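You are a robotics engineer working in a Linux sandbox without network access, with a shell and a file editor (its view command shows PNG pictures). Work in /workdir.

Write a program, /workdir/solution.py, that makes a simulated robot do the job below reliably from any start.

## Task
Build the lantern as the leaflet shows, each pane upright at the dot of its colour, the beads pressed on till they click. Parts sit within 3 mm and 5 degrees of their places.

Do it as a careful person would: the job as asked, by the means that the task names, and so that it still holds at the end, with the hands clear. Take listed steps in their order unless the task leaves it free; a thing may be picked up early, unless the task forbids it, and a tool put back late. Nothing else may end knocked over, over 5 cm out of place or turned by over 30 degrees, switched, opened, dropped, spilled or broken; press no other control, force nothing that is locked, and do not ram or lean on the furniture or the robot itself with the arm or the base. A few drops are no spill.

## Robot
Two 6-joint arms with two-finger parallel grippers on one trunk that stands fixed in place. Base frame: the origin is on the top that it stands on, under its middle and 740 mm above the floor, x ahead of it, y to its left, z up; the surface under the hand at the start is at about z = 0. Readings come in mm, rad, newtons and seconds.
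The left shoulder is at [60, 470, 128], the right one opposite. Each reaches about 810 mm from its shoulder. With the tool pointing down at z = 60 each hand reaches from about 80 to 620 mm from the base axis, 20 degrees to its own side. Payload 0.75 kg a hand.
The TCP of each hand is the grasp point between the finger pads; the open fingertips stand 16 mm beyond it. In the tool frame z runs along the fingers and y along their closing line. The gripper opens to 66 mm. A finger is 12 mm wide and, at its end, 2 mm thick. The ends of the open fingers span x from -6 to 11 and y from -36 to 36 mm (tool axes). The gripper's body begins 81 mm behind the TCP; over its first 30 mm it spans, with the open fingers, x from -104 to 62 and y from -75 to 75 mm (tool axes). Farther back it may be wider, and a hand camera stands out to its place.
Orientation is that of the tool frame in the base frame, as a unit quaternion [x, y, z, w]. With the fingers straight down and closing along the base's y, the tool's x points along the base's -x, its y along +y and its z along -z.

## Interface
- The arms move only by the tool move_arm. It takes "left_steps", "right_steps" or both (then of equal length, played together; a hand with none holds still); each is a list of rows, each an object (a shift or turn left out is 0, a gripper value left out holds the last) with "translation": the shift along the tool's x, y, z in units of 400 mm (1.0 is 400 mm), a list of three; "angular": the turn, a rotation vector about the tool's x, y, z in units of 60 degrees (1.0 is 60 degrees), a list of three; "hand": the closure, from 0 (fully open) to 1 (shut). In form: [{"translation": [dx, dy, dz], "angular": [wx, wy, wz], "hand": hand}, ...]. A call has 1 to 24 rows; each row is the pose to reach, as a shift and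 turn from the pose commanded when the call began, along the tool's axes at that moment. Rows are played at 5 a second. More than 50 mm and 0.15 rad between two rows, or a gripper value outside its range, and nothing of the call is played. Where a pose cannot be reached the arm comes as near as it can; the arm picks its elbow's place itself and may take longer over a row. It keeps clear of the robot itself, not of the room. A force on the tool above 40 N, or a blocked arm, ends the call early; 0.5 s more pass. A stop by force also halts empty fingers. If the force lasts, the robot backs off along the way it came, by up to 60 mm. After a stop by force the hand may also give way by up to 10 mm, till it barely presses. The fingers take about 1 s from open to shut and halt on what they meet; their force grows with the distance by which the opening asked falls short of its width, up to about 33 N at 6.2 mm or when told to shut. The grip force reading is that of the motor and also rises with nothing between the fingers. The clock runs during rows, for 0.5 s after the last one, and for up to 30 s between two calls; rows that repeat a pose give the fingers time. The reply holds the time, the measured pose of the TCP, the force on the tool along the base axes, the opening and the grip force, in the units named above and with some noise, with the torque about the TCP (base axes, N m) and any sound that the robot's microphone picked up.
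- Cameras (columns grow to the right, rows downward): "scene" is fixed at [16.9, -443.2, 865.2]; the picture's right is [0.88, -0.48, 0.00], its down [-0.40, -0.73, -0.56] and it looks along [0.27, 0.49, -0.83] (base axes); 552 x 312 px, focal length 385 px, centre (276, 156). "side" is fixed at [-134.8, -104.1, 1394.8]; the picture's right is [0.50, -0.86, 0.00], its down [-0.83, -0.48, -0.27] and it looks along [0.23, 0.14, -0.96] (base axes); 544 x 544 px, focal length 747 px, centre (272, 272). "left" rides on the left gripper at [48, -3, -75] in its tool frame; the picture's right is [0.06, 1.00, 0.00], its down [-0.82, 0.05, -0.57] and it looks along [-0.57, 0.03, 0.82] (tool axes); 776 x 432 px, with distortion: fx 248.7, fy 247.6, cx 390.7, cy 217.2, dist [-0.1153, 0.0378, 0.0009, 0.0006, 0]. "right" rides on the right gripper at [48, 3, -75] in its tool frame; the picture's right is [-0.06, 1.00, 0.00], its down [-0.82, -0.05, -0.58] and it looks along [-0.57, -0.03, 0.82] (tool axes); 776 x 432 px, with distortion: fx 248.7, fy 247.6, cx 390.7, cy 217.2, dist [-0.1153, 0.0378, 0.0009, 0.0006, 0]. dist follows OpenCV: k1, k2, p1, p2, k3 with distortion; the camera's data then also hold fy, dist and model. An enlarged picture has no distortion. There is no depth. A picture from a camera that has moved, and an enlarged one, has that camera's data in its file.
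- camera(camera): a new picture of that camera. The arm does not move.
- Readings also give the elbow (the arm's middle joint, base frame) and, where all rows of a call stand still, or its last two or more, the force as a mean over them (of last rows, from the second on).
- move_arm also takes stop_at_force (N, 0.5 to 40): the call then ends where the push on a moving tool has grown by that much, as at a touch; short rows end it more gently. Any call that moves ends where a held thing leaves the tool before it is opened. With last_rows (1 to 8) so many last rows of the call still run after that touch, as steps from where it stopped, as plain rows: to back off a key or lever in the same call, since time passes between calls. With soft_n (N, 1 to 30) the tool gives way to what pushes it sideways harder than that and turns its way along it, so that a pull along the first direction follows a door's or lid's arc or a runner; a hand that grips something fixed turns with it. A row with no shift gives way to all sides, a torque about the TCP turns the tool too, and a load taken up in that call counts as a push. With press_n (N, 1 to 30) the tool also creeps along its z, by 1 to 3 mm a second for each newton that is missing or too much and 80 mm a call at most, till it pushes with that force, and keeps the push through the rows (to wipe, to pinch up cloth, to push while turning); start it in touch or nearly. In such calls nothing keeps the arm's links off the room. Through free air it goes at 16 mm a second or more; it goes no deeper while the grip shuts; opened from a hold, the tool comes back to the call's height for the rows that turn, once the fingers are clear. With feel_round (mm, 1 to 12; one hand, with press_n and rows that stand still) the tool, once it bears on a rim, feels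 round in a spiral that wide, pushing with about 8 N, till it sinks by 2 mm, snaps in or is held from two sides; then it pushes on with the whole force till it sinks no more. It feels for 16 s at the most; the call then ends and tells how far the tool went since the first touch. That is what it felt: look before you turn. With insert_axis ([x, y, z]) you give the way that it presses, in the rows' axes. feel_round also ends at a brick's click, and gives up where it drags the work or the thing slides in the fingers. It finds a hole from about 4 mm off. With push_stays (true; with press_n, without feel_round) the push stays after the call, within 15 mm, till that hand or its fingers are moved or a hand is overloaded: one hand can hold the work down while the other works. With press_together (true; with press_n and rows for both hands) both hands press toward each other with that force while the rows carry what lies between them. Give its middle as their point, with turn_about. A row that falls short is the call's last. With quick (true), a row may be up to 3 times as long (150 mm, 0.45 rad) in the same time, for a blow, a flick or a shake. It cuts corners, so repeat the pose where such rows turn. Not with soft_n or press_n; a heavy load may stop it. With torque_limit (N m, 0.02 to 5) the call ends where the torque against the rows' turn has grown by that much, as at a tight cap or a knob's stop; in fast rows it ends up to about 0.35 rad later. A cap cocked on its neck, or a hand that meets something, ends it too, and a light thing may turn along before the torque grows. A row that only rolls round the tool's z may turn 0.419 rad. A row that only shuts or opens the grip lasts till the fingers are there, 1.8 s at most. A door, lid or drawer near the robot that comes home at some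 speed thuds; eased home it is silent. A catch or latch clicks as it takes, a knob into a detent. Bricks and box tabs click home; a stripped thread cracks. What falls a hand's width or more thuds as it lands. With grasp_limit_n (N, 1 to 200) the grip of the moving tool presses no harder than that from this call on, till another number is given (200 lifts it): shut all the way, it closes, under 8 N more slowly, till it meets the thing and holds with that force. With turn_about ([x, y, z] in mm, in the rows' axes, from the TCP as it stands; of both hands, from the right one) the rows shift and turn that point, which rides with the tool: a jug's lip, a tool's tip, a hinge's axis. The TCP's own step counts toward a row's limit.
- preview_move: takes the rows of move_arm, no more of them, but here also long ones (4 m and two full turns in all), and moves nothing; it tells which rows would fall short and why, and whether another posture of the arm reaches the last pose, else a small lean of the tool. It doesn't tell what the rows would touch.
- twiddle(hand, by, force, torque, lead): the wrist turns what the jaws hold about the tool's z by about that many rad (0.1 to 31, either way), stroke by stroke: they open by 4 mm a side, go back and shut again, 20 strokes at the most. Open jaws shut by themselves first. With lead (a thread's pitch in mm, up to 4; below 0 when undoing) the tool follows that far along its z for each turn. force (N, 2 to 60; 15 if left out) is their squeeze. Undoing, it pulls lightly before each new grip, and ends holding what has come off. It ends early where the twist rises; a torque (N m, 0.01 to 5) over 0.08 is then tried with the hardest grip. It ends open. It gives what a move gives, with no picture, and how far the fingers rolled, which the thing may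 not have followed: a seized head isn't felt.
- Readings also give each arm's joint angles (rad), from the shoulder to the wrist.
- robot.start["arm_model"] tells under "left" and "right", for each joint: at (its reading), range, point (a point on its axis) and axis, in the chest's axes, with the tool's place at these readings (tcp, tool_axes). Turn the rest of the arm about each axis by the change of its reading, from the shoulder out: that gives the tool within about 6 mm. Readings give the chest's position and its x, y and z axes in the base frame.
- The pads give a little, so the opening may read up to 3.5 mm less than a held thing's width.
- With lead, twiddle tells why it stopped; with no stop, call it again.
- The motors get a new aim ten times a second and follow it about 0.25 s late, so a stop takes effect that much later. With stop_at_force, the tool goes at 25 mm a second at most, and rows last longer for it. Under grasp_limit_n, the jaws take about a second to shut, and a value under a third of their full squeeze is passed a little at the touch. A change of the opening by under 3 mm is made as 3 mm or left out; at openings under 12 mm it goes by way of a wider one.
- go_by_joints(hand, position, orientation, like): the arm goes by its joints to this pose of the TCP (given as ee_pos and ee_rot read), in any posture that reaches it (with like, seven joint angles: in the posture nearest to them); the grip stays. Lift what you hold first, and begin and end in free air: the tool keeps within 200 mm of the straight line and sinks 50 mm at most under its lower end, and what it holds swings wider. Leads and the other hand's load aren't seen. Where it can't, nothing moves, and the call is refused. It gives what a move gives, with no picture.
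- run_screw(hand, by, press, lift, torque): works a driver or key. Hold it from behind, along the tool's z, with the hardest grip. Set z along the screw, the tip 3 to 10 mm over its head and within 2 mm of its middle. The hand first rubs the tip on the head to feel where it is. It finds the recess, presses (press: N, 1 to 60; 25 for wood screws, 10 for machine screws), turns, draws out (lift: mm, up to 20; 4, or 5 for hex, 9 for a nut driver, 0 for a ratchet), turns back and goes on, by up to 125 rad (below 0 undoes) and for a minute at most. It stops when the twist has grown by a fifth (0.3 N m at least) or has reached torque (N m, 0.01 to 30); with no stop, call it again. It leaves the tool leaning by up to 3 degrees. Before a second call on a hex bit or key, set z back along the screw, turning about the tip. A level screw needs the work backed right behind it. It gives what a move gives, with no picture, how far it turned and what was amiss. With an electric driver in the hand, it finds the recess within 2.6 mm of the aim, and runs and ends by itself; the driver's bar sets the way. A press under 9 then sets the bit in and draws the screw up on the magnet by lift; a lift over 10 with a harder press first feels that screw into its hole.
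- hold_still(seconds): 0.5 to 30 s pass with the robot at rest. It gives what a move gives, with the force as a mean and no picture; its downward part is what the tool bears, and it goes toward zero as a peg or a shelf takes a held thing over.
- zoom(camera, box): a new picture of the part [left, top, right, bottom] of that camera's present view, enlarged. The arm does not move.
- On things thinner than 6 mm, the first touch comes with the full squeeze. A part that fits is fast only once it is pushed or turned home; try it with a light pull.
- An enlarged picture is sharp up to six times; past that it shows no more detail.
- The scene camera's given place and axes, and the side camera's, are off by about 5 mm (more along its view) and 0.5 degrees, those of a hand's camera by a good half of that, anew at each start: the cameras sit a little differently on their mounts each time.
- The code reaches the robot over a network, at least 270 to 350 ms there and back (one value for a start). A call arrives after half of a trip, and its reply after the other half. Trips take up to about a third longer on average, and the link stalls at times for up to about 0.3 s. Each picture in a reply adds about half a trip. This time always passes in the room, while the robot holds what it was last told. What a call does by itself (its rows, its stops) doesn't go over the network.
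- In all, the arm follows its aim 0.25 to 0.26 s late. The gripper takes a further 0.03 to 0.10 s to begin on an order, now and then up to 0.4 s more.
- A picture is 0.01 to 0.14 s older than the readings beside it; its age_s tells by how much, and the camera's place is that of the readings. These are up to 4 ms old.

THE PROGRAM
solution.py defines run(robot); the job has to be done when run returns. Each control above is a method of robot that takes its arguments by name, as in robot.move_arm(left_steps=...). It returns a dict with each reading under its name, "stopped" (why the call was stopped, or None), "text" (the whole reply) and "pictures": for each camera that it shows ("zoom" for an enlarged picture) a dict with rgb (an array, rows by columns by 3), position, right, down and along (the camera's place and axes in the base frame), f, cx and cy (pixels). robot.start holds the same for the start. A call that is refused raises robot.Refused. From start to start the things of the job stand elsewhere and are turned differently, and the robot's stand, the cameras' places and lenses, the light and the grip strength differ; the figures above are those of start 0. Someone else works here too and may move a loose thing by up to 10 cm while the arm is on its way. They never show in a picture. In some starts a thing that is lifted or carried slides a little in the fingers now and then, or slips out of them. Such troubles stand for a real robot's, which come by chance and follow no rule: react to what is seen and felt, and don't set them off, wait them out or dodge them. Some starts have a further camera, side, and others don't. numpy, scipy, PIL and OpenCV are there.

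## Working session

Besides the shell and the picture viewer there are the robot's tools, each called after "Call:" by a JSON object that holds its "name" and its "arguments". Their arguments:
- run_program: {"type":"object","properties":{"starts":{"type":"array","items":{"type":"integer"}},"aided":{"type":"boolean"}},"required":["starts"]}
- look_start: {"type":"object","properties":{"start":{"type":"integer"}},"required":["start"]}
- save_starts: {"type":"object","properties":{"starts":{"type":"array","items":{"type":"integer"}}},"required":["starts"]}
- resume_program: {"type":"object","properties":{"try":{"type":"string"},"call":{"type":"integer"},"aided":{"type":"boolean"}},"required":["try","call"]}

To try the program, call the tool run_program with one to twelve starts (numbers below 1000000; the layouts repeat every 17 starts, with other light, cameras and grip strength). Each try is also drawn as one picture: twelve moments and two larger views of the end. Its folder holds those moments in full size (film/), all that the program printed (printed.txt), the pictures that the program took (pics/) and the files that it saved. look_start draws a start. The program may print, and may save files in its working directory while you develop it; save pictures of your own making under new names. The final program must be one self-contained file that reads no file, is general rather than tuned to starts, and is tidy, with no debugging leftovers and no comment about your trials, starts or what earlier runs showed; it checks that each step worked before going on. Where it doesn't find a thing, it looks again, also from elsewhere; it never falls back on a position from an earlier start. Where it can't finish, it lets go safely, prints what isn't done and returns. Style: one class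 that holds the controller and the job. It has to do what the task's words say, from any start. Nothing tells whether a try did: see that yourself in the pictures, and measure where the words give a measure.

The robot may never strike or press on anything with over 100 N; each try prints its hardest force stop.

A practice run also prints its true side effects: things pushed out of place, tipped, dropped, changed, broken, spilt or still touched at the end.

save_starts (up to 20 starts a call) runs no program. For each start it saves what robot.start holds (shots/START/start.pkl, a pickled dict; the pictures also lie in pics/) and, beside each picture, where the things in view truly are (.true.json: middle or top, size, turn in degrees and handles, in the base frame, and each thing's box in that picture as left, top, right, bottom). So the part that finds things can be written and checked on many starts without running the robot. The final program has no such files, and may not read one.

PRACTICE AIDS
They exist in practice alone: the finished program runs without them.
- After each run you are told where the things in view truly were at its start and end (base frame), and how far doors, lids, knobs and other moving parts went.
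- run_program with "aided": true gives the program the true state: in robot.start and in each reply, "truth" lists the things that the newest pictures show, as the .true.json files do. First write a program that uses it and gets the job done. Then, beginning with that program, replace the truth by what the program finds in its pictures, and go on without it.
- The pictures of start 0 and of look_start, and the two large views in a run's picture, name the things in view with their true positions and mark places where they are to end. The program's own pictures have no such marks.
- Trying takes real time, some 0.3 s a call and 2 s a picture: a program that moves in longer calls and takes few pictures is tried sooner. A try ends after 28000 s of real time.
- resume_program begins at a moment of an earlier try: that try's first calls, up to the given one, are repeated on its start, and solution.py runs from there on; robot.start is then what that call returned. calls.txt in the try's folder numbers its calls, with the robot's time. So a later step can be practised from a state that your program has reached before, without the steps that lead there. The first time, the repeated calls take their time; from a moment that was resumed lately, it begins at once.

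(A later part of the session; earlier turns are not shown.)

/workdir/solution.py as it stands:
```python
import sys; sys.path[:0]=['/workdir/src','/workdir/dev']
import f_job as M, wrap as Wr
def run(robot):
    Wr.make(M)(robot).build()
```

```bash
cd /workdir && cp -r src /tmp/src_064 && python3 dev/assemble.py && cp solution.py /tmp/solution_v2.py && python3 -c "import ast;ast.parse(open('solution.py').read())" && sed -n 1,135p solution.py; echo ...; grep -n "#" solution.py | cut -c1-150; grep -n "print(\|open(\|note\|truth\|pickle" solution.py
```

```text
unused: ['score']
likely_places {'score'}
grasp {'opening', 'places', 'lean', 'squeeze', 'width', 'ways'}
2040 lines; 0 over 120; 0 over 140; max 120
"""Builds the lantern of the leaflet with two arms.

Lengths are in mm and angles in rad. Poses are 4 x 4 matrices in a frame that lies on the table
and nearly matches the robot's base frame. A thing's own frame is at the middle of its foot.
"""
import collections
import contextlib
import functools
import itertools
import re
from types import SimpleNamespace

import cv2
import numpy as np
from scipy.ndimage import gaussian_filter1d
from scipy.optimize import least_squares
from scipy.sparse.csgraph import dijkstra
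from scipy.spatial import cKDTree
from scipy.spatial.transform import Rotation

HANDS = ("left", "right")
OTHER = {"left": "right", "right": "left"}
X, Y, Z = 0, 1, 2
DEG = np.pi / 180
QUARTER = np.pi / 2
CORNERS = ((1, 1), (-1, 1), (-1, -1), (1, -1))


# ---------------------------------------------------------------- poses

def shift(x=0.0, y=0.0, z=0.0):
    """The pose (or poses, for arrays) of a plain shift."""
    by = np.stack(np.broadcast_arrays(x, y, z), axis=-1)
    pose = np.tile(np.eye(4), by.shape[:-1] + (1, 1))
    pose[..., :3, 3] = by
    return pose


def turn(axis, angle):
    """The pose (or poses, for an array) of a turn about X, Y or Z."""
    pose = np.tile(np.eye(4), np.shape(angle) + (1, 1))
    i, j = (axis + 1) % 3, (axis + 2) % 3
    pose[..., i, i] = pose[..., j, j] = np.cos(angle)
    pose[..., j, i] = np.sin(angle)
    pose[..., i, j] = -np.sin(angle)
    return pose


def frame(axes, origin):
    """The pose with these three axes, made square, at this origin."""
    pose = shift(*origin)
    pose[:3, :3] = Rotation.from_matrix(np.transpose(axes)).as_matrix()
    return pose


def twist(six):
    """The pose of a shift and a rotation vector."""
    pose = shift(*six[:3])
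    pose[:3, :3] = Rotation.from_rotvec(six[3:]).as_matrix()
    return pose


def untwist(pose):
    return np.r_[pose[:3, 3], Rotation.from_matrix(pose[:3, :3]).as_rotvec()]


def inv(pose):
    return np.linalg.inv(pose)


def apply(pose, points):
    """Points carried by a pose, or by each of several poses."""
    moved = np.atleast_2d(points) @ np.swapaxes(pose[..., :3, :3], -1, -2) + pose[..., None, :3, 3]
    return moved[..., 0, :] if np.ndim(points) == 1 else moved


def unit(vectors):
    return vectors / (np.linalg.norm(vectors, axis=-1, keepdims=True) + 1e-12)


# ---------------------------------------------------------------- arms
# An arm's six angles: bearing, rise of the upper arm, bend of the elbow, roll of the forearm,
# pitch of the wrist and roll of the tool. The elbow is kept up and the wrist pitched down.

def arm_frames(arm, angles):
    """The frames of the upper arm, the forearm and the tool."""
    a = np.moveaxis(np.asarray(angles, float), -1, 0)
    upper = arm.root @ turn(Z, a[0]) @ turn(Y, -a[1])
    fore = upper @ shift(arm.links[0]) @ turn(Y, -a[2])
    wrist = fore @ shift(arm.links[1]) @ turn(X, a[3]) @ turn(Y, a[4]) @ turn(X, a[5])
    return upper, fore, wrist @ shift(arm.links[2]) @ turn(Y, QUARTER)


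def tool_pose(arm, angles):
    return arm_frames(arm, angles)[2]


def arm_angles(arm, poses):
    """The angles that give these tool poses; NaN where they are too far away."""
    first, second, third = arm.links
    wrist = inv(arm.root) @ poses @ turn(Y, -QUARTER) @ shift(-third)
    x, y, z = np.moveaxis(wrist[..., :3, 3], -1, 0)
    with np.errstate(invalid="ignore"):
        bend = -np.arccos((x * x + y * y + z * z - first ** 2 - second ** 2) / (2 * first * second))
    bearing = np.arctan2(y, x)
    rise = np.arctan2(z, np.hypot(x, y)) - np.arctan2(second * np.sin(bend), first + second * np.cos(bend))
    rest = turn(Y, rise + bend) @ turn(Z, -bearing) @ wrist
    return np.stack([bearing, rise, bend, np.arctan2(rest[..., 1, 0], -rest[..., 2, 0]),
                     np.arccos(np.clip(rest[..., 0, 0], -1, 1)),
                     np.arctan2(rest[..., 0, 1], rest[..., 0, 2])], axis=-1)


def nominal_arm(start, hand):
    """Shoulder, link lengths and ranges from the robot's own model."""
    model = start["arm_model"][hand]
    chest = frame(start["chest axes"], start["chest position"])
    joints = [0, 1, 3, 4, 5, 6]
    shoulder, elbow, wrist, tcp = apply(chest, np.array([model["point"][i] for i in (1, 3, 5)] + [model["tcp"]]))
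    arm = SimpleNamespace(root=shift(*shoulder),
                          links=np.linalg.norm([elbow - shoulder, wrist - elbow, tcp - wrist], axis=1))
    angles = arm_angles(arm, chest @ frame(model["tool_axes"], model["tcp"]))
    back = inv(tool_pose(arm, angles))
    axes = np.array([untwist(tool_pose(arm, angles + 0.1 * step) @ back)[3:] for step in np.eye(6)])
    signs = np.sign(np.sum(axes * (np.array(model["axis"])[joints] @ chest[:3, :3].T), axis=1))
    spans = np.array(model["range"])[joints] - np.array(model["at"])[joints, None]
    arm.low, arm.high = np.sort(angles[:, None] + signs[:, None] * spans, axis=1).T
    return arm


# ---------------------------------------------------------------- shapes

PITCH = 42.0        # from the base's middle to a row of rods
DECK = 20.0         # top of the base plate
POST_TOP = 110.0
ROOF_TOP = 116.0
...
29:# ---------------------------------------------------------------- poses
81:# ---------------------------------------------------------------- arms
82:# An arm's six angles: bearing, rise of the upper arm, bend of the elbow, roll of the forearm,
83:# pitch of the wrist and roll of the tool. The elbow is kept up and the wrist pitched down.
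130:# ---------------------------------------------------------------- shapes
132:PITCH = 42.0        # from the base's middle to a row of rods
133:DECK = 20.0         # top of the base plate
137:DOT_OUT = 52.5      # from the base's middle to a dot
140:OPEN = 66.0         # between the open fingers
143:# Hue and its play in degrees, then the ranges of saturation and of brightness (the table's is 1).
163:# Looks that take in several colours, each at its share. The yellow pane pales when seen aslant.
345:# ---------------------------------------------------------------- pictures
493:# ---------------------------------------------------------------- fitting
495:WRIST = 200.0       # from the TCP back to the point that the hand turns about
623:# ---------------------------------------------------------------- finding things on the table
668:# ---------------------------------------------------------------- calibration
669:# An arm's errors: six angle offsets, a twist of its foot and a twist of its camera's mount.
713:# ---------------------------------------------------------------- the robot's own body
715:FINGER_CUTS = (16, 7, 0, -7, -14, -21, -28, -36, -46, -79)    # along the tool's z, between a finger's pieces
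723:FRICTION = np.array([4.5, 10, 6.5, 2.5, 2.5, 4]) / 1000  # what the joints trail behind their aim
724:STIFFNESS = np.array([290, 290, 290, 95, 95, 95.0])     # N m for a rad
725:LEVERS = np.array([550, 550, 420, 200, 220, 110.0])     # mm that the hand may move for a rad of each joint
802:# ---------------------------------------------------------------- grips
820:PAD = 8.0       # the middle of the pads, beyond the TCP
821:BACK = 55.0     # how far behind a grip the hand starts
880:# ---------------------------------------------------------------- the job
882:ROOM = 25.0         # kept round the arm and its load on the way
883:HOVER = 140.0       # the height of a part's foot when it is brought over the base
884:LIFT = 35.0         # how far a part goes straight up from the table
885:RELEASE = 14.0      # how far the fingers open to let a part go
886:FLAT = np.array([1, 1, 0, 0, 0, 1.0])                   # the play of a thing that stands on the table
887:FINEST = 3.5        # pixels to a mm, at most, in an enlarged picture
889:PANE_PLAY = np.array([1.5, 1.5, 0, 0, 1.5 * DEG, 0])    # in its slot of the block
890:EDGE_ON = np.array([0, 1, 0, 1, 0, 1.0])                # the play of a held pane that its hand's camera shows
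891:LYING = shift(z=12) @ turn(Y, QUARTER) @ shift(z=-45)   # a post on its side
893:# The share of a part's outline that must be found for the part to count as seen.
895:# The widths of the searches that are made for a part at each degree of doubt about where it is.
897:# How high above its seat a part's foot comes free of what it slides on or into.
900:# How hard, in N, a part may be pushed before it has entered its seat.
902:# How far above its seat a part may be let go.
936:        self.floor = 260.0      # nothing goes lower till the table has been looked over
939:        self.barred = {hand: [] for hand in HANDS}      # postures that an arm has failed at
940:        self.duds = []                                  # spots where a close look found nothing
943:    # ------------------------------------------------------------ readings
972:    # ------------------------------------------------------------ moving
1091:    # ------------------------------------------------------------ keeping clear
1171:    # ------------------------------------------------------------ looking
1262:    # ------------------------------------------------------------ getting to know the table
1467:    # ------------------------------------------------------------ choosing grips
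1595:    # ------------------------------------------------------------ taking and setting down
2003:                print(f"Looking again, as {trouble}.")
2028:            print("The lantern is built.")
2031:            print(f"Stopped, as {trouble}. Not fitted: {', '.join(parts)}.")
2036:                print(f"The {hand} hand stays where it is, as {trouble}.")
```

```bash
cd /workdir && cmp solution.py /tmp/solution_v2.py && echo same && wc -l solution.py && python3 -c "import ast;ast.parse(open('solution.py').read());print('ok')" && sed -n 1,60p solution.py && cat dev/judge.py
```

```text
same
2040 solution.py
ok
"""Builds the lantern of the leaflet with two arms.

Lengths are in mm and angles in rad. Poses are 4 x 4 matrices in a frame that lies on the table
and nearly matches the robot's base frame. A thing's own frame is at the middle of its foot.
"""
import collections
import contextlib
import functools
import itertools
import re
from types import SimpleNamespace

import cv2
import numpy as np
from scipy.ndimage import gaussian_filter1d
from scipy.optimize import least_squares
from scipy.sparse.csgraph import dijkstra
from scipy.spatial import cKDTree
from scipy.spatial.transform import Rotation

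HANDS = ("left", "right")
OTHER = {"left": "right", "right": "left"}
X, Y, Z = 0, 1, 2
DEG = np.pi / 180
QUARTER = np.pi / 2
CORNERS = ((1, 1), (-1, 1), (-1, -1), (1, -1))


# ---------------------------------------------------------------- poses

def shift(x=0.0, y=0.0, z=0.0):
    """The pose (or poses, for arrays) of a plain shift."""
    by = np.stack(np.broadcast_arrays(x, y, z), axis=-1)
    pose = np.tile(np.eye(4), by.shape[:-1] + (1, 1))
    pose[..., :3, 3] = by
    return pose


def turn(axis, angle):
    """The pose (or poses, for an array) of a turn about X, Y or Z."""
    pose = np.tile(np.eye(4), np.shape(angle) + (1, 1))
    i, j = (axis + 1) % 3, (axis + 2) % 3
    pose[..., i, i] = pose[..., j, j] = np.cos(angle)
    pose[..., j, i] = np.sin(angle)
    pose[..., i, j] = -np.sin(angle)
    return pose


def frame(axes, origin):
    """The pose with these three axes, made square, at this origin."""
    pose = shift(*origin)
    pose[:3, :3] = Rotation.from_matrix(np.transpose(axes)).as_matrix()
    return pose


def twist(six):
    """The pose of a shift and a rotation vector."""
    pose = shift(*six[:3])
    pose[:3, :3] = Rotation.from_rotvec(six[3:]).as_matrix()
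    return pose
"""Paste lines: start bx by yaw | light x y z | posts ... ; simple check of pane sides from (base, 4 panes)."""
import sys,numpy as np
def check(name,base,panes):
    bx,by,yaw=base; out=[]
    for (x,y),a in zip(panes,(90,180,0,270)):
        t=np.radians(yaw+a); out.append(np.hypot(x-bx-42*np.cos(t),y-by-42*np.sin(t)))
    print(name,np.round(out,1))
for l in sys.stdin:
    v=list(map(float,l.split())); check(int(v[0]),v[1:4],np.reshape(v[4:],(4,2)))
```

Call:
{"name": "run_program", "arguments": {"starts": [181,182,183,184,185,186,187,188,189,190,191,192]}}

```text
start 181: the program ran to its end; ended at 1445 s after 691 calls; force stops 0; side effects: none; picture: runs/065_start181/film.png
truly, at the start (base frame, mm): lantern base middle [274.0, 156.0, 62.0], turned -11.0 degrees; battery tea light middle [337.0, 322.0, 18.0], turned 135.0 degrees; grooved post middle [234.0, 284.0, 45.0], turned -63.0 degrees; grooved post middle [378.0, 73.0, 45.0], turned -21.0 degrees; grooved post middle [492.0, 107.0, 45.0], turned -104.0 degrees; grooved post middle [440.0, 163.0, 45.0], turned -104.0 degrees; lantern pane middle [440.0, -70.0, 51.0], turned -23.0 degrees; lantern pane middle [400.0, -165.0, 51.0], turned -23.0 degrees; lantern pane middle [459.0, -27.0, 51.0], turned -23.0 degrees; lantern pane middle [419.0, -119.0, 51.0], turned -23.0 degrees; lantern roof middle [386.0, 509.0, 21.0], turned -91.0 degrees; cap bead middle [314.0, -62.0, 9.0], turned 103.0 degrees; cap bead middle [89.0, 44.0, 9.0], turned 73.0 degrees; cap bead middle [250.0, 47.0, 9.0], turned 2.0 degrees; cap bead middle [273.0, -34.0, 9.0], turned -154.0 degrees; slotted block middle [430.0, -94.0, 11.0], turned -113.0 degrees
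truly, at the end (base frame, mm): lantern base middle [272.0, 154.0, 62.0], turned -9.0 degrees; battery tea light middle [272.0, 154.0, 38.0], turned 140.0 degrees; grooved post middle [320.0, 189.0, 65.0], turned -9.0 degrees; grooved post middle [224.0, 119.0, 65.0], turned 171.0 degrees; grooved post middle [237.0, 202.0, 65.0], turned -8.0 degrees; grooved post middle [307.0, 106.0, 65.0], turned 81.0 degrees; lantern pane middle [279.0, 195.0, 65.0], turned -9.0 degrees; lantern pane middle [231.0, 161.0, 65.0], turned 81.0 degrees; lantern pane middle [314.0, 148.0, 65.0], turned 81.0 degrees; lantern pane middle [265.0, 112.0, 65.0], turned -9.0 degrees; lantern roof middle [272.0, 154.0, 131.0], turned 171.0 degrees; cap bead middle [237.0, 202.0, 125.0], turned 90.0 degrees; cap bead middle [307.0, 106.0, 125.0], turned -132.0 degrees; cap bead middle [320.0, 189.0, 125.0], turned -111.0 degrees; cap bead middle [224.0, 119.0, 125.0], turned -148.0 degrees
The lantern is built.

start 182: the program ran to its end; ended at 1764 s after 784 calls; force stops 0; side effects: none; picture: runs/065_start182/film.png
truly, at the start (base frame, mm): lantern base middle [357.0, 113.0, 62.0], turned -90.0 degrees; battery tea light middle [134.0, 265.0, 18.0], turned -167.0 degrees; grooved post middle [401.0, 1.0, 45.0], turned 143.0 degrees; grooved post middle [247.0, 74.0, 45.0], turned -153.0 degrees; grooved post middle [45.0, 131.0, 45.0], turned 111.0 degrees; grooved post middle [134.0, -110.0, 45.0], turned -3.0 degrees; lantern pane middle [316.0, -202.0, 51.0], turned -20.0 degrees; lantern pane middle [281.0, -299.0, 51.0], turned -20.0 degrees; lantern pane middle [332.0, -158.0, 51.0], turned -20.0 degrees; lantern pane middle [298.0, -252.0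, 51.0], turned -20.0 degrees; lantern roof middle [374.0, 387.0, 21.0], turned 107.0 degrees; cap bead middle [94.0, -31.0, 9.0], turned 135.0 degrees; cap bead middle [178.0, -206.0, 9.0], turned -96.0 degrees; cap bead middle [338.0, -13.0, 9.0], turned -75.0 degrees; cap bead middle [285.0, -5.0, 9.0], turned -103.0 degrees; leaflet middle [547.0, 53.0, 133.0], turned -91.0 degrees
truly, at the end (base frame, mm): lantern base middle [357.0, 113.0, 62.0], turned -90.0 degrees; battery tea light middle [358.0, 112.0, 38.0], turned -96.0 degrees; grooved post middle [400.0, 71.0, 65.0], turned 94.0 degrees; grooved post middle [316.0, 70.0, 65.0], turned 89.0 degrees; grooved post middle [315.0, 155.0, 65.0], turned -88.0 degrees; grooved post middle [399.0, 155.0, 65.0], turned 179.0 degrees; lantern pane middle [399.0, 112.0, 65.0], turned 90.0 degrees; lantern pane middle [357.0, 155.0, 65.0], turned 180.0 degrees; lantern pane middle [358.0, 70.0, 65.0], turned -180.0 degrees; lantern pane middle [316.0, 113.0, 65.0], turned 90.0 degrees; lantern roof middle [357.0, 112.0, 131.0], turned -180.0 degrees; cap bead middle [315.0, 155.0, 125.0], turned -81.0 degrees; cap bead middle [316.0, 71.0, 125.0], turned -25.0 degrees; cap bead middle [400.0, 71.0, 125.0], turned -170.0 degrees; cap bead middle [399.0, 155.0, 125.0], turned 138.0 degrees; slotted block middle [306.0, -229.0, 11.0], turned -110.0 degrees
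The lantern is built.

start 183: the program ran to its end; ended at 2035 s after 920 calls; force stops 0; side effects: none; picture: runs/065_start183/film.png
truly, at the start (base frame, mm): lantern base middle [467.0, -24.0, 62.0], turned -2.0 degrees; battery tea light middle [339.0, 387.0, 18.0], turned -174.0 degrees; grooved post middle [214.0, 212.0, 45.0], turned -10.0 degrees; grooved post middle [312.0, 41.0, 45.0], turned -136.0 degrees; grooved post middle [389.0, 570.0, 45.0], turned -46.0 degrees; grooved post middle [511.0, 383.0, 45.0], turned -6.0 degrees; lantern pane middle [340.0, -138.0, 51.0], turned 2.0 degrees; lantern pane middle [343.0, -241.0, 51.0], turned 2.0 degrees; lantern pane middle [339.0, -91.0, 51.0], turned 2.0 degrees; lantern pane middle [341.0, -191.0, 51.0], turned 2.0 degrees; lantern roof middle [419.0, 235.0, 21.0], turned -91.0 degrees; cap bead middle [128.0, -62.0, 9.0], turned -28.0 degrees; cap bead middle [120.0, -12.0, 9.0], turned -11.0 degrees; cap bead middle [326.0, 124.0, 9.0], turned -81.0 degrees; cap bead middle [212.0, -20.0, 9.0], turned -34.0 degrees; slotted block middle [341.0, -164.0, 11.0], turned -88.0 degrees
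truly, at the end (base frame, mm): lantern base middle [467.0, -24.0, 62.0], turned -3.0 degrees; battery tea light middle [466.0, -24.0, 38.0], turned -175.0 degrees; grooved post middle [506.0, -68.0, 65.0], turned -3.0 degrees; grooved post middle [423.0, -63.0, 65.0], turned -97.0 degrees; grooved post middle [511.0, 16.0, 65.0], turned -3.0 degrees; grooved post middle [427.0, 21.0, 65.0], turned 88.0 degrees; lantern pane middle [469.0, 18.0, 65.0], turned 177.0 degrees; lantern pane middle [425.0, -22.0, 65.0], turned -93.0 degrees; lantern pane middle [509.0, -26.0, 65.0], turned 86.0 degrees; lantern pane middle [465.0, -66.0, 65.0], turned 178.0 degrees; lantern roof middle [467.0, -24.0, 131.0], turned -3.0 degrees; cap bead middle [506.0, -68.0, 125.0], turned -174.0 degrees; cap bead middle [427.0, 20.0, 125.0], turned -142.0 degrees; cap bead middle [511.0, 16.0, 125.0], turned -155.0 degrees; cap bead middle [422.0, -63.0, 125.0], turned 158.0 degrees
Looking again, as the right arm didn't get where it was sent.
The lantern is built.

start 184: the program ran to its end; ended at 1604 s after 721 calls; force stops 0; side effects: none; picture: runs/065_start184/film.png
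truly, at the start (base frame, mm): lantern base middle [319.0, 63.0, 62.0], turned 40.0 degrees; battery tea light middle [141.0, 121.0, 18.0], turned 19.0 degrees; grooved post middle [285.0, -81.0, 45.0], turned -126.0 degrees; grooved post middle [46.0, 139.0, 45.0], turned 118.0 degrees; grooved post middle [221.0, 262.0, 45.0], turned -49.0 degrees; grooved post middle [110.0, 62.0, 45.0], turned 101.0 degrees; lantern pane middle [291.0, -244.0, 51.0], turned 14.0 degrees; lantern pane middle [316.0, -343.0, 51.0], turned 14.0 degrees; lantern pane middle [280.0, -198.0, 51.0], turned 14.0 degrees; lantern pane middle [304.0, -295.0, 51.0], turned 14.0 degrees; lantern roof middle [315.0, 308.0, 21.0], turned -176.0 degrees; cap bead middle [149.0, -23.0, 9.0], turned -20.0 degrees; cap bead middle [77.0, -181.0, 9.0], turned 5.0 degrees; cap bead middle [201.0, -100.0, 9.0], turned 178.0 degrees; cap bead middle [110.0, -58.0, 9.0], turned -108.0 degrees; slotted block middle [298.0, -269.0, 11.0], turned -76.0 degrees
truly, at the end (base frame, mm): lantern base middle [320.0, 63.0, 62.0], turned 40.0 degrees; battery tea light middle [320.0, 62.0, 38.0], turned 157.0 degrees; grooved post middle [325.0, 121.0, 65.0], turned -49.0 degrees; grooved post middle [314.0, 3.0, 65.0], turned 43.0 degrees; grooved post middle [260.0, 68.0, 65.0], turned -138.0 degrees; grooved post middle [379.0, 57.0, 65.0], turned 131.0 degrees; lantern pane middle [293.0, 95.0, 65.0], turned -141.0 degrees; lantern pane middle [287.0, 36.0, 65.0], turned -50.0 degrees; lantern pane middle [352.0, 88.0, 65.0], turned 130.0 degrees; lantern pane middle [347.0, 31.0, 65.0], turned -141.0 degrees; lantern roof middle [320.0, 62.0, 131.0], turned -50.0 degrees; cap bead middle [261.0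, 68.0, 125.0], turned -9.0 degrees; cap bead middle [314.0, 3.0, 125.0], turned -76.0 degrees; cap bead middle [325.0, 122.0, 125.0], turned -153.0 degrees; cap bead middle [379.0, 57.0, 125.0], turned -40.0 degrees; slotted block middle [298.0, -270.0, 11.0], turned -76.0 degrees
The lantern is built.

start 185: the program ran to its end; ended at 1709 s after 758 calls; force stops 0; side effects: none; picture: runs/065_start185/film.png
truly, at the start (base frame, mm): lantern base middle [275.0, 50.0, 62.0], turned -89.0 degrees; battery tea light middle [284.0, 205.0, 18.0], turned -122.0 degrees; grooved post middle [222.0, 339.0, 45.0], turned 56.0 degrees; grooved post middle [417.0, 211.0, 45.0], turned -135.0 degrees; grooved post middle [378.0, 412.0, 45.0], turned -29.0 degrees; grooved post middle [113.0, 136.0, 45.0], turned -168.0 degrees; lantern pane middle [454.0, -145.0, 51.0], turned -9.0 degrees; lantern pane middle [438.0, -247.0, 51.0], turned -9.0 degrees; lantern pane middle [461.0, -98.0, 51.0], turned -9.0 degrees; lantern pane middle [446.0, -197.0, 51.0], turned -9.0 degrees; lantern roof middle [269.0, 446.0, 21.0], turned 75.0 degrees; cap bead middle [228.0, -58.0, 9.0], turned -151.0 degrees; cap bead middle [117.0, -82.0, 9.0], turned -94.0 degrees; cap bead middle [365.0, -74.0, 9.0], turned 130.0 degrees; cap bead middle [89.0, -15.0, 9.0], turned -140.0 degrees; slotted block middle [450.0, -171.0, 11.0], turned -99.0 degrees
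truly, at the end (base frame, mm): lantern base middle [275.0, 50.0, 62.0], turned -89.0 degrees; battery tea light middle [275.0, 51.0, 38.0], turned -179.0 degrees; grooved post middle [318.0, 9.0, 65.0], turned -89.0 degrees; grooved post middle [316.0, 93.0, 65.0], turned 93.0 degrees; grooved post middle [232.0, 91.0, 65.0], turned 2.0 degrees; grooved post middle [234.0, 7.0, 65.0], turned -179.0 degrees; lantern pane middle [317.0, 52.0, 65.0], turned 91.0 degrees; lantern pane middle [274.0, 92.0, 65.0], turned -179.0 degrees; lantern pane middle [277.0, 9.0, 65.0], turned 2.0 degrees; lantern pane middle [234.0, 49.0, 65.0], turned -89.0 degrees; lantern roof middle [275.0, 50.0, 131.0], turned -89.0 degrees; cap bead middle [232.0, 91.0, 125.0], turned 119.0 degrees; cap bead middle [316.0, 93.0, 125.0], turned -70.0 degrees; cap bead middle [234.0, 7.0, 125.0], turned -14.0 degrees; cap bead middle [318.0, 9.0, 125.0], turned -3.0 degrees
Looking again, as the light isn't where it was.
The lantern is built.

start 186: the program ran to its end; ended at 1636 s after 768 calls; force stops 0; side effects: none; picture: runs/065_start186/film.png
truly, at the start (base frame, mm): lantern base middle [90.0, 223.0, 62.0], turned 0.0 degrees; battery tea light middle [457.0, 95.0, 18.0], turned -20.0 degrees; grooved post middle [364.0, 312.0, 45.0], turned 79.0 degrees; grooved post middle [154.0, 0.0, 45.0], turned 154.0 degrees; grooved post middle [475.0, 8.0, 45.0], turned 155.0 degrees; grooved post middle [331.0, -93.0, 45.0], turned 65.0 degrees; lantern pane middle [328.0, -229.0, 51.0], turned 2.0 degrees; lantern pane middle [332.0, -332.0, 51.0], turned 2.0 degrees; lantern pane middle [327.0, -182.0, 51.0], turned 2.0 degrees; lantern pane middle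 [330.0, -282.0, 51.0], turned 2.0 degrees; lantern roof middle [255.0, 441.0, 21.0], turned -10.0 degrees; cap bead middle [222.0, 39.0, 9.0], turned 33.0 degrees; cap bead middle [223.0, -114.0, 9.0], turned 40.0 degrees; cap bead middle [321.0, -33.0, 9.0], turned -149.0 degrees; cap bead middle [229.0, -60.0, 9.0], turned -127.0 degrees; slotted block middle [329.0, -256.0, 11.0], turned -88.0 degrees
truly, at the end (base frame, mm): lantern base middle [91.0, 223.0, 62.0], turned 0.0 degrees; battery tea light middle [91.0, 223.0, 38.0], turned -170.0 degrees; grooved post middle [133.0, 264.0, 65.0], turned -1.0 degrees; grooved post middle [49.0, 181.0, 65.0], turned -1.0 degrees; grooved post middle [49.0, 265.0, 65.0], turned -1.0 degrees; grooved post middle [133.0, 180.0, 65.0], turned -90.0 degrees; lantern pane middle [91.0, 264.0, 65.0], turned 0.0 degrees; lantern pane middle [49.0, 222.0, 65.0], turned -90.0 degrees; lantern pane middle [133.0, 222.0, 65.0], turned 90.0 degrees; lantern pane middle [91.0, 180.0, 65.0], turned 0.0 degrees; lantern roof middle [91.0, 223.0, 131.0], turned 90.0 degrees; cap bead middle [132.0, 181.0, 125.0], turned 34.0 degrees; cap bead middle [49.0, 265.0, 125.0], turned 5.0 degrees; cap bead middle [48.0, 181.0, 125.0], turned 147.0 degrees; cap bead middle [133.0, 265.0, 125.0], turned -128.0 degrees; slotted block middle [329.0, -256.0, 11.0], turned -88.0 degrees
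The lantern is built.

start 187: the program ran to its end; ended at 1721 s after 800 calls; force stops 0; side effects: none; picture: runs/065_start187/film.png
truly, at the start (base frame, mm): lantern base middle [320.0, 52.0, 62.0], turned 156.0 degrees; battery tea light middle [261.0, 355.0, 18.0], turned 102.0 degrees; grooved post middle [165.0, 96.0, 45.0], turned -75.0 degrees; grooved post middle [85.0, 229.0, 45.0], turned 174.0 degrees; grooved post middle [268.0, 280.0, 45.0], turned 59.0 degrees; grooved post middle [344.0, 208.0, 45.0], turned -125.0 degrees; lantern pane middle [238.0, -161.0, 51.0], turned -5.0 degrees; lantern pane middle [228.0, -263.0, 51.0], turned -5.0 degrees; lantern pane middle [242.0, -114.0, 51.0], turned -5.0 degrees; lantern pane middle [233.0, -214.0, 51.0], turned -5.0 degrees; lantern roof middle [357.0, 515.0, 21.0], turned 36.0 degrees; cap bead middle [140.0, 6.0, 9.0], turned -158.0 degrees; cap bead middle [86.0, -159.0, 9.0], turned -105.0 degrees; cap bead middle [124.0, -33.0, 9.0], turned -102.0 degrees; cap bead middle [193.0, -39.0, 9.0], turned -4.0 degrees; leaflet middle [564.0, 2.0, 133.0], turned -85.0 degrees
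truly, at the end (base frame, mm): lantern base middle [319.0, 53.0, 62.0], turned 156.0 degrees; battery tea light middle [320.0, 52.0, 38.0], turned 126.0 degrees; grooved post middle [375.0, 74.0, 65.0], turned -114.0 degrees; grooved post middle [340.0, -3.0, 65.0], turned -25.0 degrees; grooved post middle [263.0, 32.0, 65.0], turned 66.0 degrees; grooved post middle [298.0, 108.0, 65.0], turned -24.0 degrees; lantern pane middle [301.0, 14.0, 65.0], turned 155.0 degrees; lantern pane middle [357.0, 35.0, 65.0], turned -115.0 degrees; lantern pane middle [281.0, 70.0, 65.0], turned -115.0 degrees; lantern pane middle [337.0, 91.0, 65.0], turned 155.0 degrees; lantern roof middle [318.0, 52.0, 131.0], turned 66.0 degrees; cap bead middle [375.0, 73.0, 125.0], turned 135.0 degrees; cap bead middle [340.0, -3.0, 125.0], turned -84.0 degrees; cap bead middle [263.0, 32.0, 125.0], turned -142.0 degrees; cap bead middle [298.0, 108.0, 125.0], turned 16.0 degrees; glue stick lid middle [600.0, 610.0, 76.0], turned -40.0 degrees
The lantern is built.

start 188: the program ran to its end; ended at 1655 s after 775 calls; force stops 0; side effects: none; picture: runs/065_start188/film.png
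truly, at the start (base frame, mm): lantern base middle [370.0, -48.0, 62.0], turned 165.0 degrees; battery tea light middle [104.0, 27.0, 18.0], turned 174.0 degrees; grooved post middle [157.0, -27.0, 45.0], turned 104.0 degrees; grooved post middle [331.0, 222.0, 45.0], turned 179.0 degrees; grooved post middle [99.0, 82.0, 45.0], turned 111.0 degrees; grooved post middle [225.0, 110.0, 45.0], turned -28.0 degrees; lantern pane middle [368.0, -238.0, 51.0], turned -23.0 degrees; lantern pane middle [328.0, -333.0, 51.0], turned -23.0 degrees; lantern pane middle [386.0, -194.0, 51.0], turned -23.0 degrees; lantern pane middle [347.0, -287.0, 51.0], turned -23.0 degrees; lantern roof middle [535.0, 275.0, 21.0], turned 175.0 degrees; cap bead middle [54.0, -143.0, 9.0], turned 136.0 degrees; cap bead middle [129.0, -117.0, 9.0], turned -74.0 degrees; cap bead middle [266.0, -127.0, 9.0], turned 50.0 degrees; cap bead middle [161.0, -252.0, 9.0], turned 68.0 degrees; slotted block middle [357.0, -262.0, 11.0], turned -113.0 degrees
truly, at the end (base frame, mm): lantern base middle [371.0, -47.0, 62.0], turned 165.0 degrees; battery tea light middle [371.0, -47.0, 38.0], turned 174.0 degrees; grooved post middle [341.0, 4.0, 65.0], turned -103.0 degrees; grooved post middle [422.0, -17.0, 65.0], turned -104.0 degrees; grooved post middle [319.0, -77.0, 65.0], turned 72.0 degrees; grooved post middle [401.0, -98.0, 65.0], turned -16.0 degrees; lantern pane middle [360.0, -87.0, 65.0], turned -13.0 degrees; lantern pane middle [412.0, -57.0, 65.0], turned -104.0 degrees; lantern pane middle [331.0, -36.0, 65.0], turned -104.0 degrees; lantern pane middle [382.0, -6.0, 65.0], turned -15.0 degrees; lantern roof middle [371.0, -47.0, 131.0], turned -105.0 degrees; cap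 bead middle [340.0, 4.0, 125.0], turned -158.0 degrees; cap bead middle [401.0, -98.0, 125.0], turned -176.0 degrees; cap bead middle [422.0, -17.0, 125.0], turned 2.0 degrees; cap bead middle [319.0, -77.0, 125.0], turned 4.0 degrees; slotted block middle [353.0, -269.0, 11.0], turned -113.0 degrees
The lantern is built.

start 189: the program ran to its end; ended at 1653 s after 769 calls; force stops 0; side effects: none; picture: runs/065_start189/film.png
truly, at the start (base frame, mm): lantern base middle [346.0, 185.0, 62.0], turned -177.0 degrees; battery tea light middle [455.0, 366.0, 18.0], turned 64.0 degrees; grooved post middle [258.0, 88.0, 45.0], turned 135.0 degrees; grooved post middle [504.0, 421.0, 45.0], turned 97.0 degrees; grooved post middle [241.0, 28.0, 45.0], turned 179.0 degrees; grooved post middle [495.0, 485.0, 45.0], turned 166.0 degrees; lantern pane middle [380.0, -91.0, 51.0], turned -6.0 degrees; lantern pane middle [369.0, -193.0, 51.0], turned -6.0 degrees; lantern pane middle [385.0, -44.0, 51.0], turned -6.0 degrees; lantern pane middle [374.0, -144.0, 51.0], turned -6.0 degrees; lantern roof middle [323.0, 397.0, 21.0], turned -68.0 degrees; cap bead middle [288.0, -113.0, 9.0], turned 63.0 degrees; cap bead middle [86.0, 43.0, 9.0], turned -101.0 degrees; cap bead middle [284.0, 32.0, 9.0], turned 15.0 degrees; cap bead middle [232.0, -54.0, 9.0], turned -145.0 degrees; slotted block middle [377.0, -117.0, 11.0], turned -96.0 degrees
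truly, at the end (base frame, mm): lantern base middle [345.0, 185.0, 62.0], turned -177.0 degrees; battery tea light middle [345.0, 184.0, 38.0], turned -23.0 degrees; grooved post middle [301.0, 225.0, 65.0], turned -89.0 degrees; grooved post middle [390.0, 145.0, 65.0], turned -87.0 degrees; grooved post middle [385.0, 229.0, 65.0], turned 5.0 degrees; grooved post middle [305.0, 141.0, 65.0], turned 93.0 degrees; lantern pane middle [348.0, 143.0, 65.0], turned 3.0 degrees; lantern pane middle [387.0, 186.0, 65.0], turned -88.0 degrees; lantern pane middle [302.0, 183.0, 65.0], turned 93.0 degrees; lantern pane middle [343.0, 226.0, 65.0], turned 3.0 degrees; lantern roof middle [345.0, 184.0, 131.0], turned 93.0 degrees; cap bead middle [389.0, 145.0, 125.0], turned 102.0 degrees; cap bead middle [305.0, 141.0, 125.0], turned 69.0 degrees; cap bead middle [301.0, 225.0, 125.0], turned 64.0 degrees; cap bead middle [385.0, 229.0, 125.0], turned -126.0 degrees
The lantern is built.

start 190: the program ran to its end; ended at 1559 s after 736 calls; force stops 0; side effects: none; picture: runs/065_start190/film.png
truly, at the start (base frame, mm): lantern base middle [187.0, 47.0, 62.0], turned -23.0 degrees; battery tea light middle [464.0, -26.0, 18.0], turned 8.0 degrees; grooved post middle [354.0, 102.0, 45.0], turned 95.0 degrees; grooved post middle [390.0, 9.0, 45.0], turned 165.0 degrees; grooved post middle [229.0, 211.0, 45.0], turned 80.0 degrees; grooved post middle [300.0, 112.0, 45.0], turned 71.0 degrees; lantern pane middle [303.0, -229.0, 51.0], turned 23.0 degrees; lantern pane middle [343.0, -324.0, 51.0], turned 23.0 degrees; lantern pane middle [284.0, -186.0, 51.0], turned 23.0 degrees; lantern pane middle [323.0, -278.0, 51.0], turned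 23.0 degrees; lantern roof middle [308.0, 387.0, 21.0], turned 109.0 degrees; cap bead middle [154.0, -111.0, 9.0], turned 81.0 degrees; cap bead middle [154.0, -73.0, 9.0], turned 61.0 degrees; cap bead middle [300.0, -65.0, 9.0], turned -166.0 degrees; cap bead middle [227.0, -90.0, 9.0], turned 134.0 degrees; slotted block middle [313.0, -254.0, 11.0], turned -67.0 degrees
truly, at the end (base frame, mm): lantern base middle [186.0, 47.0, 62.0], turned -23.0 degrees; battery tea light middle [186.0, 47.0, 38.0], turned -45.0 degrees; grooved post middle [131.0, 25.0, 65.0], turned 68.0 degrees; grooved post middle [164.0, 102.0, 65.0], turned -20.0 degrees; grooved post middle [242.0, 70.0, 65.0], turned 67.0 degrees; grooved post middle [209.0, -8.0, 65.0], turned -115.0 degrees; lantern pane middle [203.0, 86.0, 65.0], turned -23.0 degrees; lantern pane middle [148.0, 64.0, 65.0], turned -113.0 degrees; lantern pane middle [226.0, 32.0, 65.0], turned -112.0 degrees; lantern pane middle [170.0, 9.0, 65.0], turned 158.0 degrees; lantern roof middle [186.0, 48.0, 131.0], turned -112.0 degrees; cap bead middle [164.0, 102.0, 125.0], turned 102.0 degrees; cap bead middle [209.0, -8.0, 125.0], turned -23.0 degrees; cap bead middle [132.0, 24.0, 125.0], turned 86.0 degrees; cap bead middle [241.0, 70.0, 125.0], turned 25.0 degrees; slotted block middle [313.0, -254.0, 11.0], turned -67.0 degrees
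The lantern is built.

start 191: the program ran to its end; ended at 1775 s after 820 calls; force stops 0; side effects: none; picture: runs/065_start191/film.png
truly, at the start (base frame, mm): lantern base middle [95.0, 269.0, 62.0], turned 61.0 degrees; battery tea light middle [295.0, 130.0, 18.0], turned -118.0 degrees; grooved post middle [180.0, -42.0, 45.0], turned -25.0 degrees; grooved post middle [324.0, -34.0, 45.0], turned 83.0 degrees; grooved post middle [206.0, 15.0, 45.0], turned 59.0 degrees; grooved post middle [248.0, -95.0, 45.0], turned -111.0 degrees; lantern pane middle [369.0, -186.0, 51.0], turned -15.0 degrees; lantern pane middle [342.0, -285.0, 51.0], turned -15.0 degrees; lantern pane middle [381.0, -141.0, 51.0], turned -15.0 degrees; lantern pane middle [355.0, -237.0, 51.0], turned -15.0 degrees; lantern roof middle [356.0, 288.0, 21.0], turned 68.0 degrees; cap bead middle [79.0, -206.0, 9.0], turned 66.0 degrees; cap bead middle [242.0, -194.0, 9.0], turned -98.0 degrees; cap bead middle [327.0, -76.0, 9.0], turned -143.0 degrees; cap bead middle [240.0, -268.0, 9.0], turned 23.0 degrees; slotted block middle [362.0, -212.0, 11.0], turned -105.0 degrees
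truly, at the end (base frame, mm): lantern base middle [96.0, 269.0, 62.0], turned 61.0 degrees; battery tea light middle [95.0, 269.0, 38.0], turned -149.0 degrees; grooved post middle [39.0, 252.0, 65.0], turned -118.0 degrees; grooved post middle [79.0, 326.0, 65.0], turned 63.0 degrees; grooved post middle [153.0, 285.0, 65.0], turned 61.0 degrees; grooved post middle [112.0, 211.0, 65.0], turned 152.0 degrees; lantern pane middle [59.0, 289.0, 65.0], turned -119.0 degrees; lantern pane middle [75.0, 232.0, 65.0], turned 150.0 degrees; lantern pane middle [117.0, 305.0, 65.0], turned 151.0 degrees; lantern pane middle [132.0, 248.0, 65.0], turned 60.0 degrees; lantern roof middle [96.0, 268.0, 131.0], turned 150.0 degrees; cap bead middle [38.0, 252.0, 125.0], turned -118.0 degrees; cap bead middle [112.0, 211.0, 125.0], turned -95.0 degrees; cap bead middle [79.0, 326.0, 125.0], turned 135.0 degrees; cap bead middle [153.0, 285.0, 125.0], turned 161.0 degrees; glue stick lid middle [600.0, 460.0, 76.0], turned -40.0 degrees
Looking again, as the bead isn't where it was.
The lantern is built.

start 192: the program ran to its end; ended at 1505 s after 688 calls; force stops 0; side effects: none; picture: runs/065_start192/film.png
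truly, at the start (base frame, mm): lantern base middle [155.0, 49.0, 62.0], turned -164.0 degrees; battery tea light middle [408.0, 200.0, 18.0], turned 138.0 degrees; grooved post middle [312.0, 66.0, 45.0], turned 156.0 degrees; grooved post middle [296.0, 121.0, 45.0], turned -109.0 degrees; grooved post middle [261.0, 194.0, 45.0], turned -92.0 degrees; grooved post middle [421.0, 74.0, 45.0], turned -3.0 degrees; lantern pane middle [455.0, -85.0, 51.0], turned -27.0 degrees; lantern pane middle [409.0, -177.0, 51.0], turned -27.0 degrees; lantern pane middle [477.0, -43.0, 51.0], turned -27.0 degrees; lantern pane middle [432.0, -132.0, 51.0], turned -27.0 degrees; lantern roof middle [405.0, 443.0, 21.0], turned -52.0 degrees; cap bead middle [140.0, -75.0, 9.0], turned -54.0 degrees; cap bead middle [114.0, -131.0, 9.0], turned 110.0 degrees; cap bead middle [309.0, -83.0, 9.0], turned 178.0 degrees; cap bead middle [154.0, -136.0, 9.0], turned 165.0 degrees; slotted block middle [443.0, -108.0, 11.0], turned -117.0 degrees
truly, at the end (base frame, mm): lantern base middle [155.0, 49.0, 62.0], turned -164.0 degrees; battery tea light middle [155.0, 49.0, 38.0], turned -64.0 degrees; grooved post middle [103.0, 78.0, 65.0], turned 16.0 degrees; grooved post middle [126.0, -3.0, 65.0], turned -73.0 degrees; grooved post middle [207.0, 21.0, 65.0], turned -167.0 degrees; grooved post middle [183.0, 102.0, 65.0], turned -163.0 degrees; lantern pane middle [166.0, 9.0, 65.0], turned -163.0 degrees; lantern pane middle [196.0, 62.0, 65.0], turned -74.0 degrees; lantern pane middle [114.0, 38.0, 65.0], turned 106.0 degrees; lantern pane middle [144.0, 90.0, 65.0], turned -164.0 degrees; lantern roof middle [155.0, 49.0, 131.0], turned 16.0 degrees; cap bead middle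 [207.0, 21.0, 125.0], turned -140.0 degrees; cap bead middle [103.0, 78.0, 125.0], turned 89.0 degrees; cap bead middle [183.0, 101.0, 125.0], turned -136.0 degrees; cap bead middle [126.0, -3.0, 125.0], turned 105.0 degrees
The lantern is built.
```

```bash
cd /workdir && python3 dev/judge.py <<'E'
181 272 154 -9 279 195 231 161 314 148 265 112
182 357 113 -90 399 112 357 155 358 70 316 113
183 467 -24 -3 469 18 425 -22 509 -26 465 -66
184 320 63 40 293 95 287 36 352 88 347 31
185 275 50 -89 317 52 274 92 277 9 234 49
186 91 223 0 91 264 49 222 133 222 91 180
187 319 53 156 301 14 357 35 281 70 337 91
188 371 -47 165 360 -87 412 -57 331 -36 382 -6
189 345 185 -177 348 143 387 186 302 183 343 226
190 186 47 -23 203 86 148 64 226 32 170 9
191 96 269 61 59 289 75 232 117 305 132 248
192 155 49 -164 166 9 196 62 114 38 144 90
E
python3 - <<'E'
import numpy as np
D={181:(-9,[-9,171,-8,81],[-9,81,81,-9],171),182:(-90,[94,89,-88,179],[90,180,-180,90],-180),183:(-3,[-3,-97,-3,88],[177,-93,86,178],-3),
184:(40,[-49,43,-138,131],[-141,-50,130,-141],-50),185:(-89,[-89,93,2,-179],[91,-179,2,-89],-89),186:(0,[-1,-1,-1,-90],[0,-90,90,0],90),
187:(156,[-114,-25,66,-24],[155,-115,-115,155],66),188:(165,[-103,-104,72,-16],[-13,-104,-104,-15],-105),189:(-177,[-89,-87,5,93],[3,-88,93,3],93),
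190:(-23,[68,-20,67,-115],[-23,-113,-112,158],-112),191:(61,[-118,63,61,152],[-119,150,151,60],150),192:(-164,[16,-73,-167,-163],[-163,-74,106,-164],16)}
w=lambda a:(np.array(a)+45)%90-45
for k,(y,p,q,r) in D.items(): print(k,w(np.array(p)-y),w(np.array(q)-y),w(r-y))
E
ls runs/065_start188 runs/065_start188/film; for s in 181 182 183 184 185 186 187 188 189 190 191 192; do echo $s: $(cat runs/065_start$s/printed.txt | tr '\n' '|'); done
```

```text
181 [0.6 0.6 0.8 0.7]
182 [1.  0.  1.4 1. ]
183 [0.2 0.2 0.2 0.2]
184 [0.2 0.8 2.  0.2]
185 [1.3 0.3 1.6 1. ]
186 [1. 1. 1. 1.]
187 [1.1 1.  0.4 1. ]
188 [0.6 1.  0.6 0.5]
189 [0.8 1.2 1.1 1. ]
190 [0.7 0.9 1.9 0.8]
191 [0.4 0.7 1.  1. ]
192 [0.7 1.6 0.9 0.9]
181 [0 0 1 0] [0 0 0 0] 0
182 [ 4 -1  2 -1] [0 0 0 0] 0
183 [ 0 -4  0  1] [ 0  0 -1  1] 0
184 [1 3 2 1] [-1  0  0 -1] 0
185 [0 2 1 0] [0 0 1 0] 0
186 [-1 -1 -1  0] [0 0 0 0] 0
187 [ 0 -1  0  0] [-1 -1 -1 -1] 0
188 [ 2  1 -3 -1] [2 1 1 0] 0
189 [-2  0  2  0] [ 0 -1  0  0] 0
190 [ 1  3  0 -2] [0 0 1 1] 1
191 [1 2 0 1] [ 0 -1  0 -1] -1
192 [ 0  1 -3  1] [1 0 0 0] 0
runs/065_start188:
calls.txt
film
film.png
pics
printed.txt
solution.py

runs/065_start188/film:
00_0s.png
01_56s.png
02_102s.png
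03_182s.png
04_256s.png
05_407s.png
06_564s.png
07_818s.png
08_960s.png
09_1189s.png
10_1393s.png
11_1655s.png
181: The lantern is built.|
182: The lantern is built.|
183: Looking again, as the right arm didn't get where it was sent.|The lantern is built.|
184: The lantern is built.|
185: Looking again, as the light isn't where it was.|The lantern is built.|
186: The lantern is built.|
187: The lantern is built.|
188: The lantern is built.|
189: The lantern is built.|
190: The lantern is built.|
191: Looking again, as the bead isn't where it was.|The lantern is built.|
192: The lantern is built.|
```

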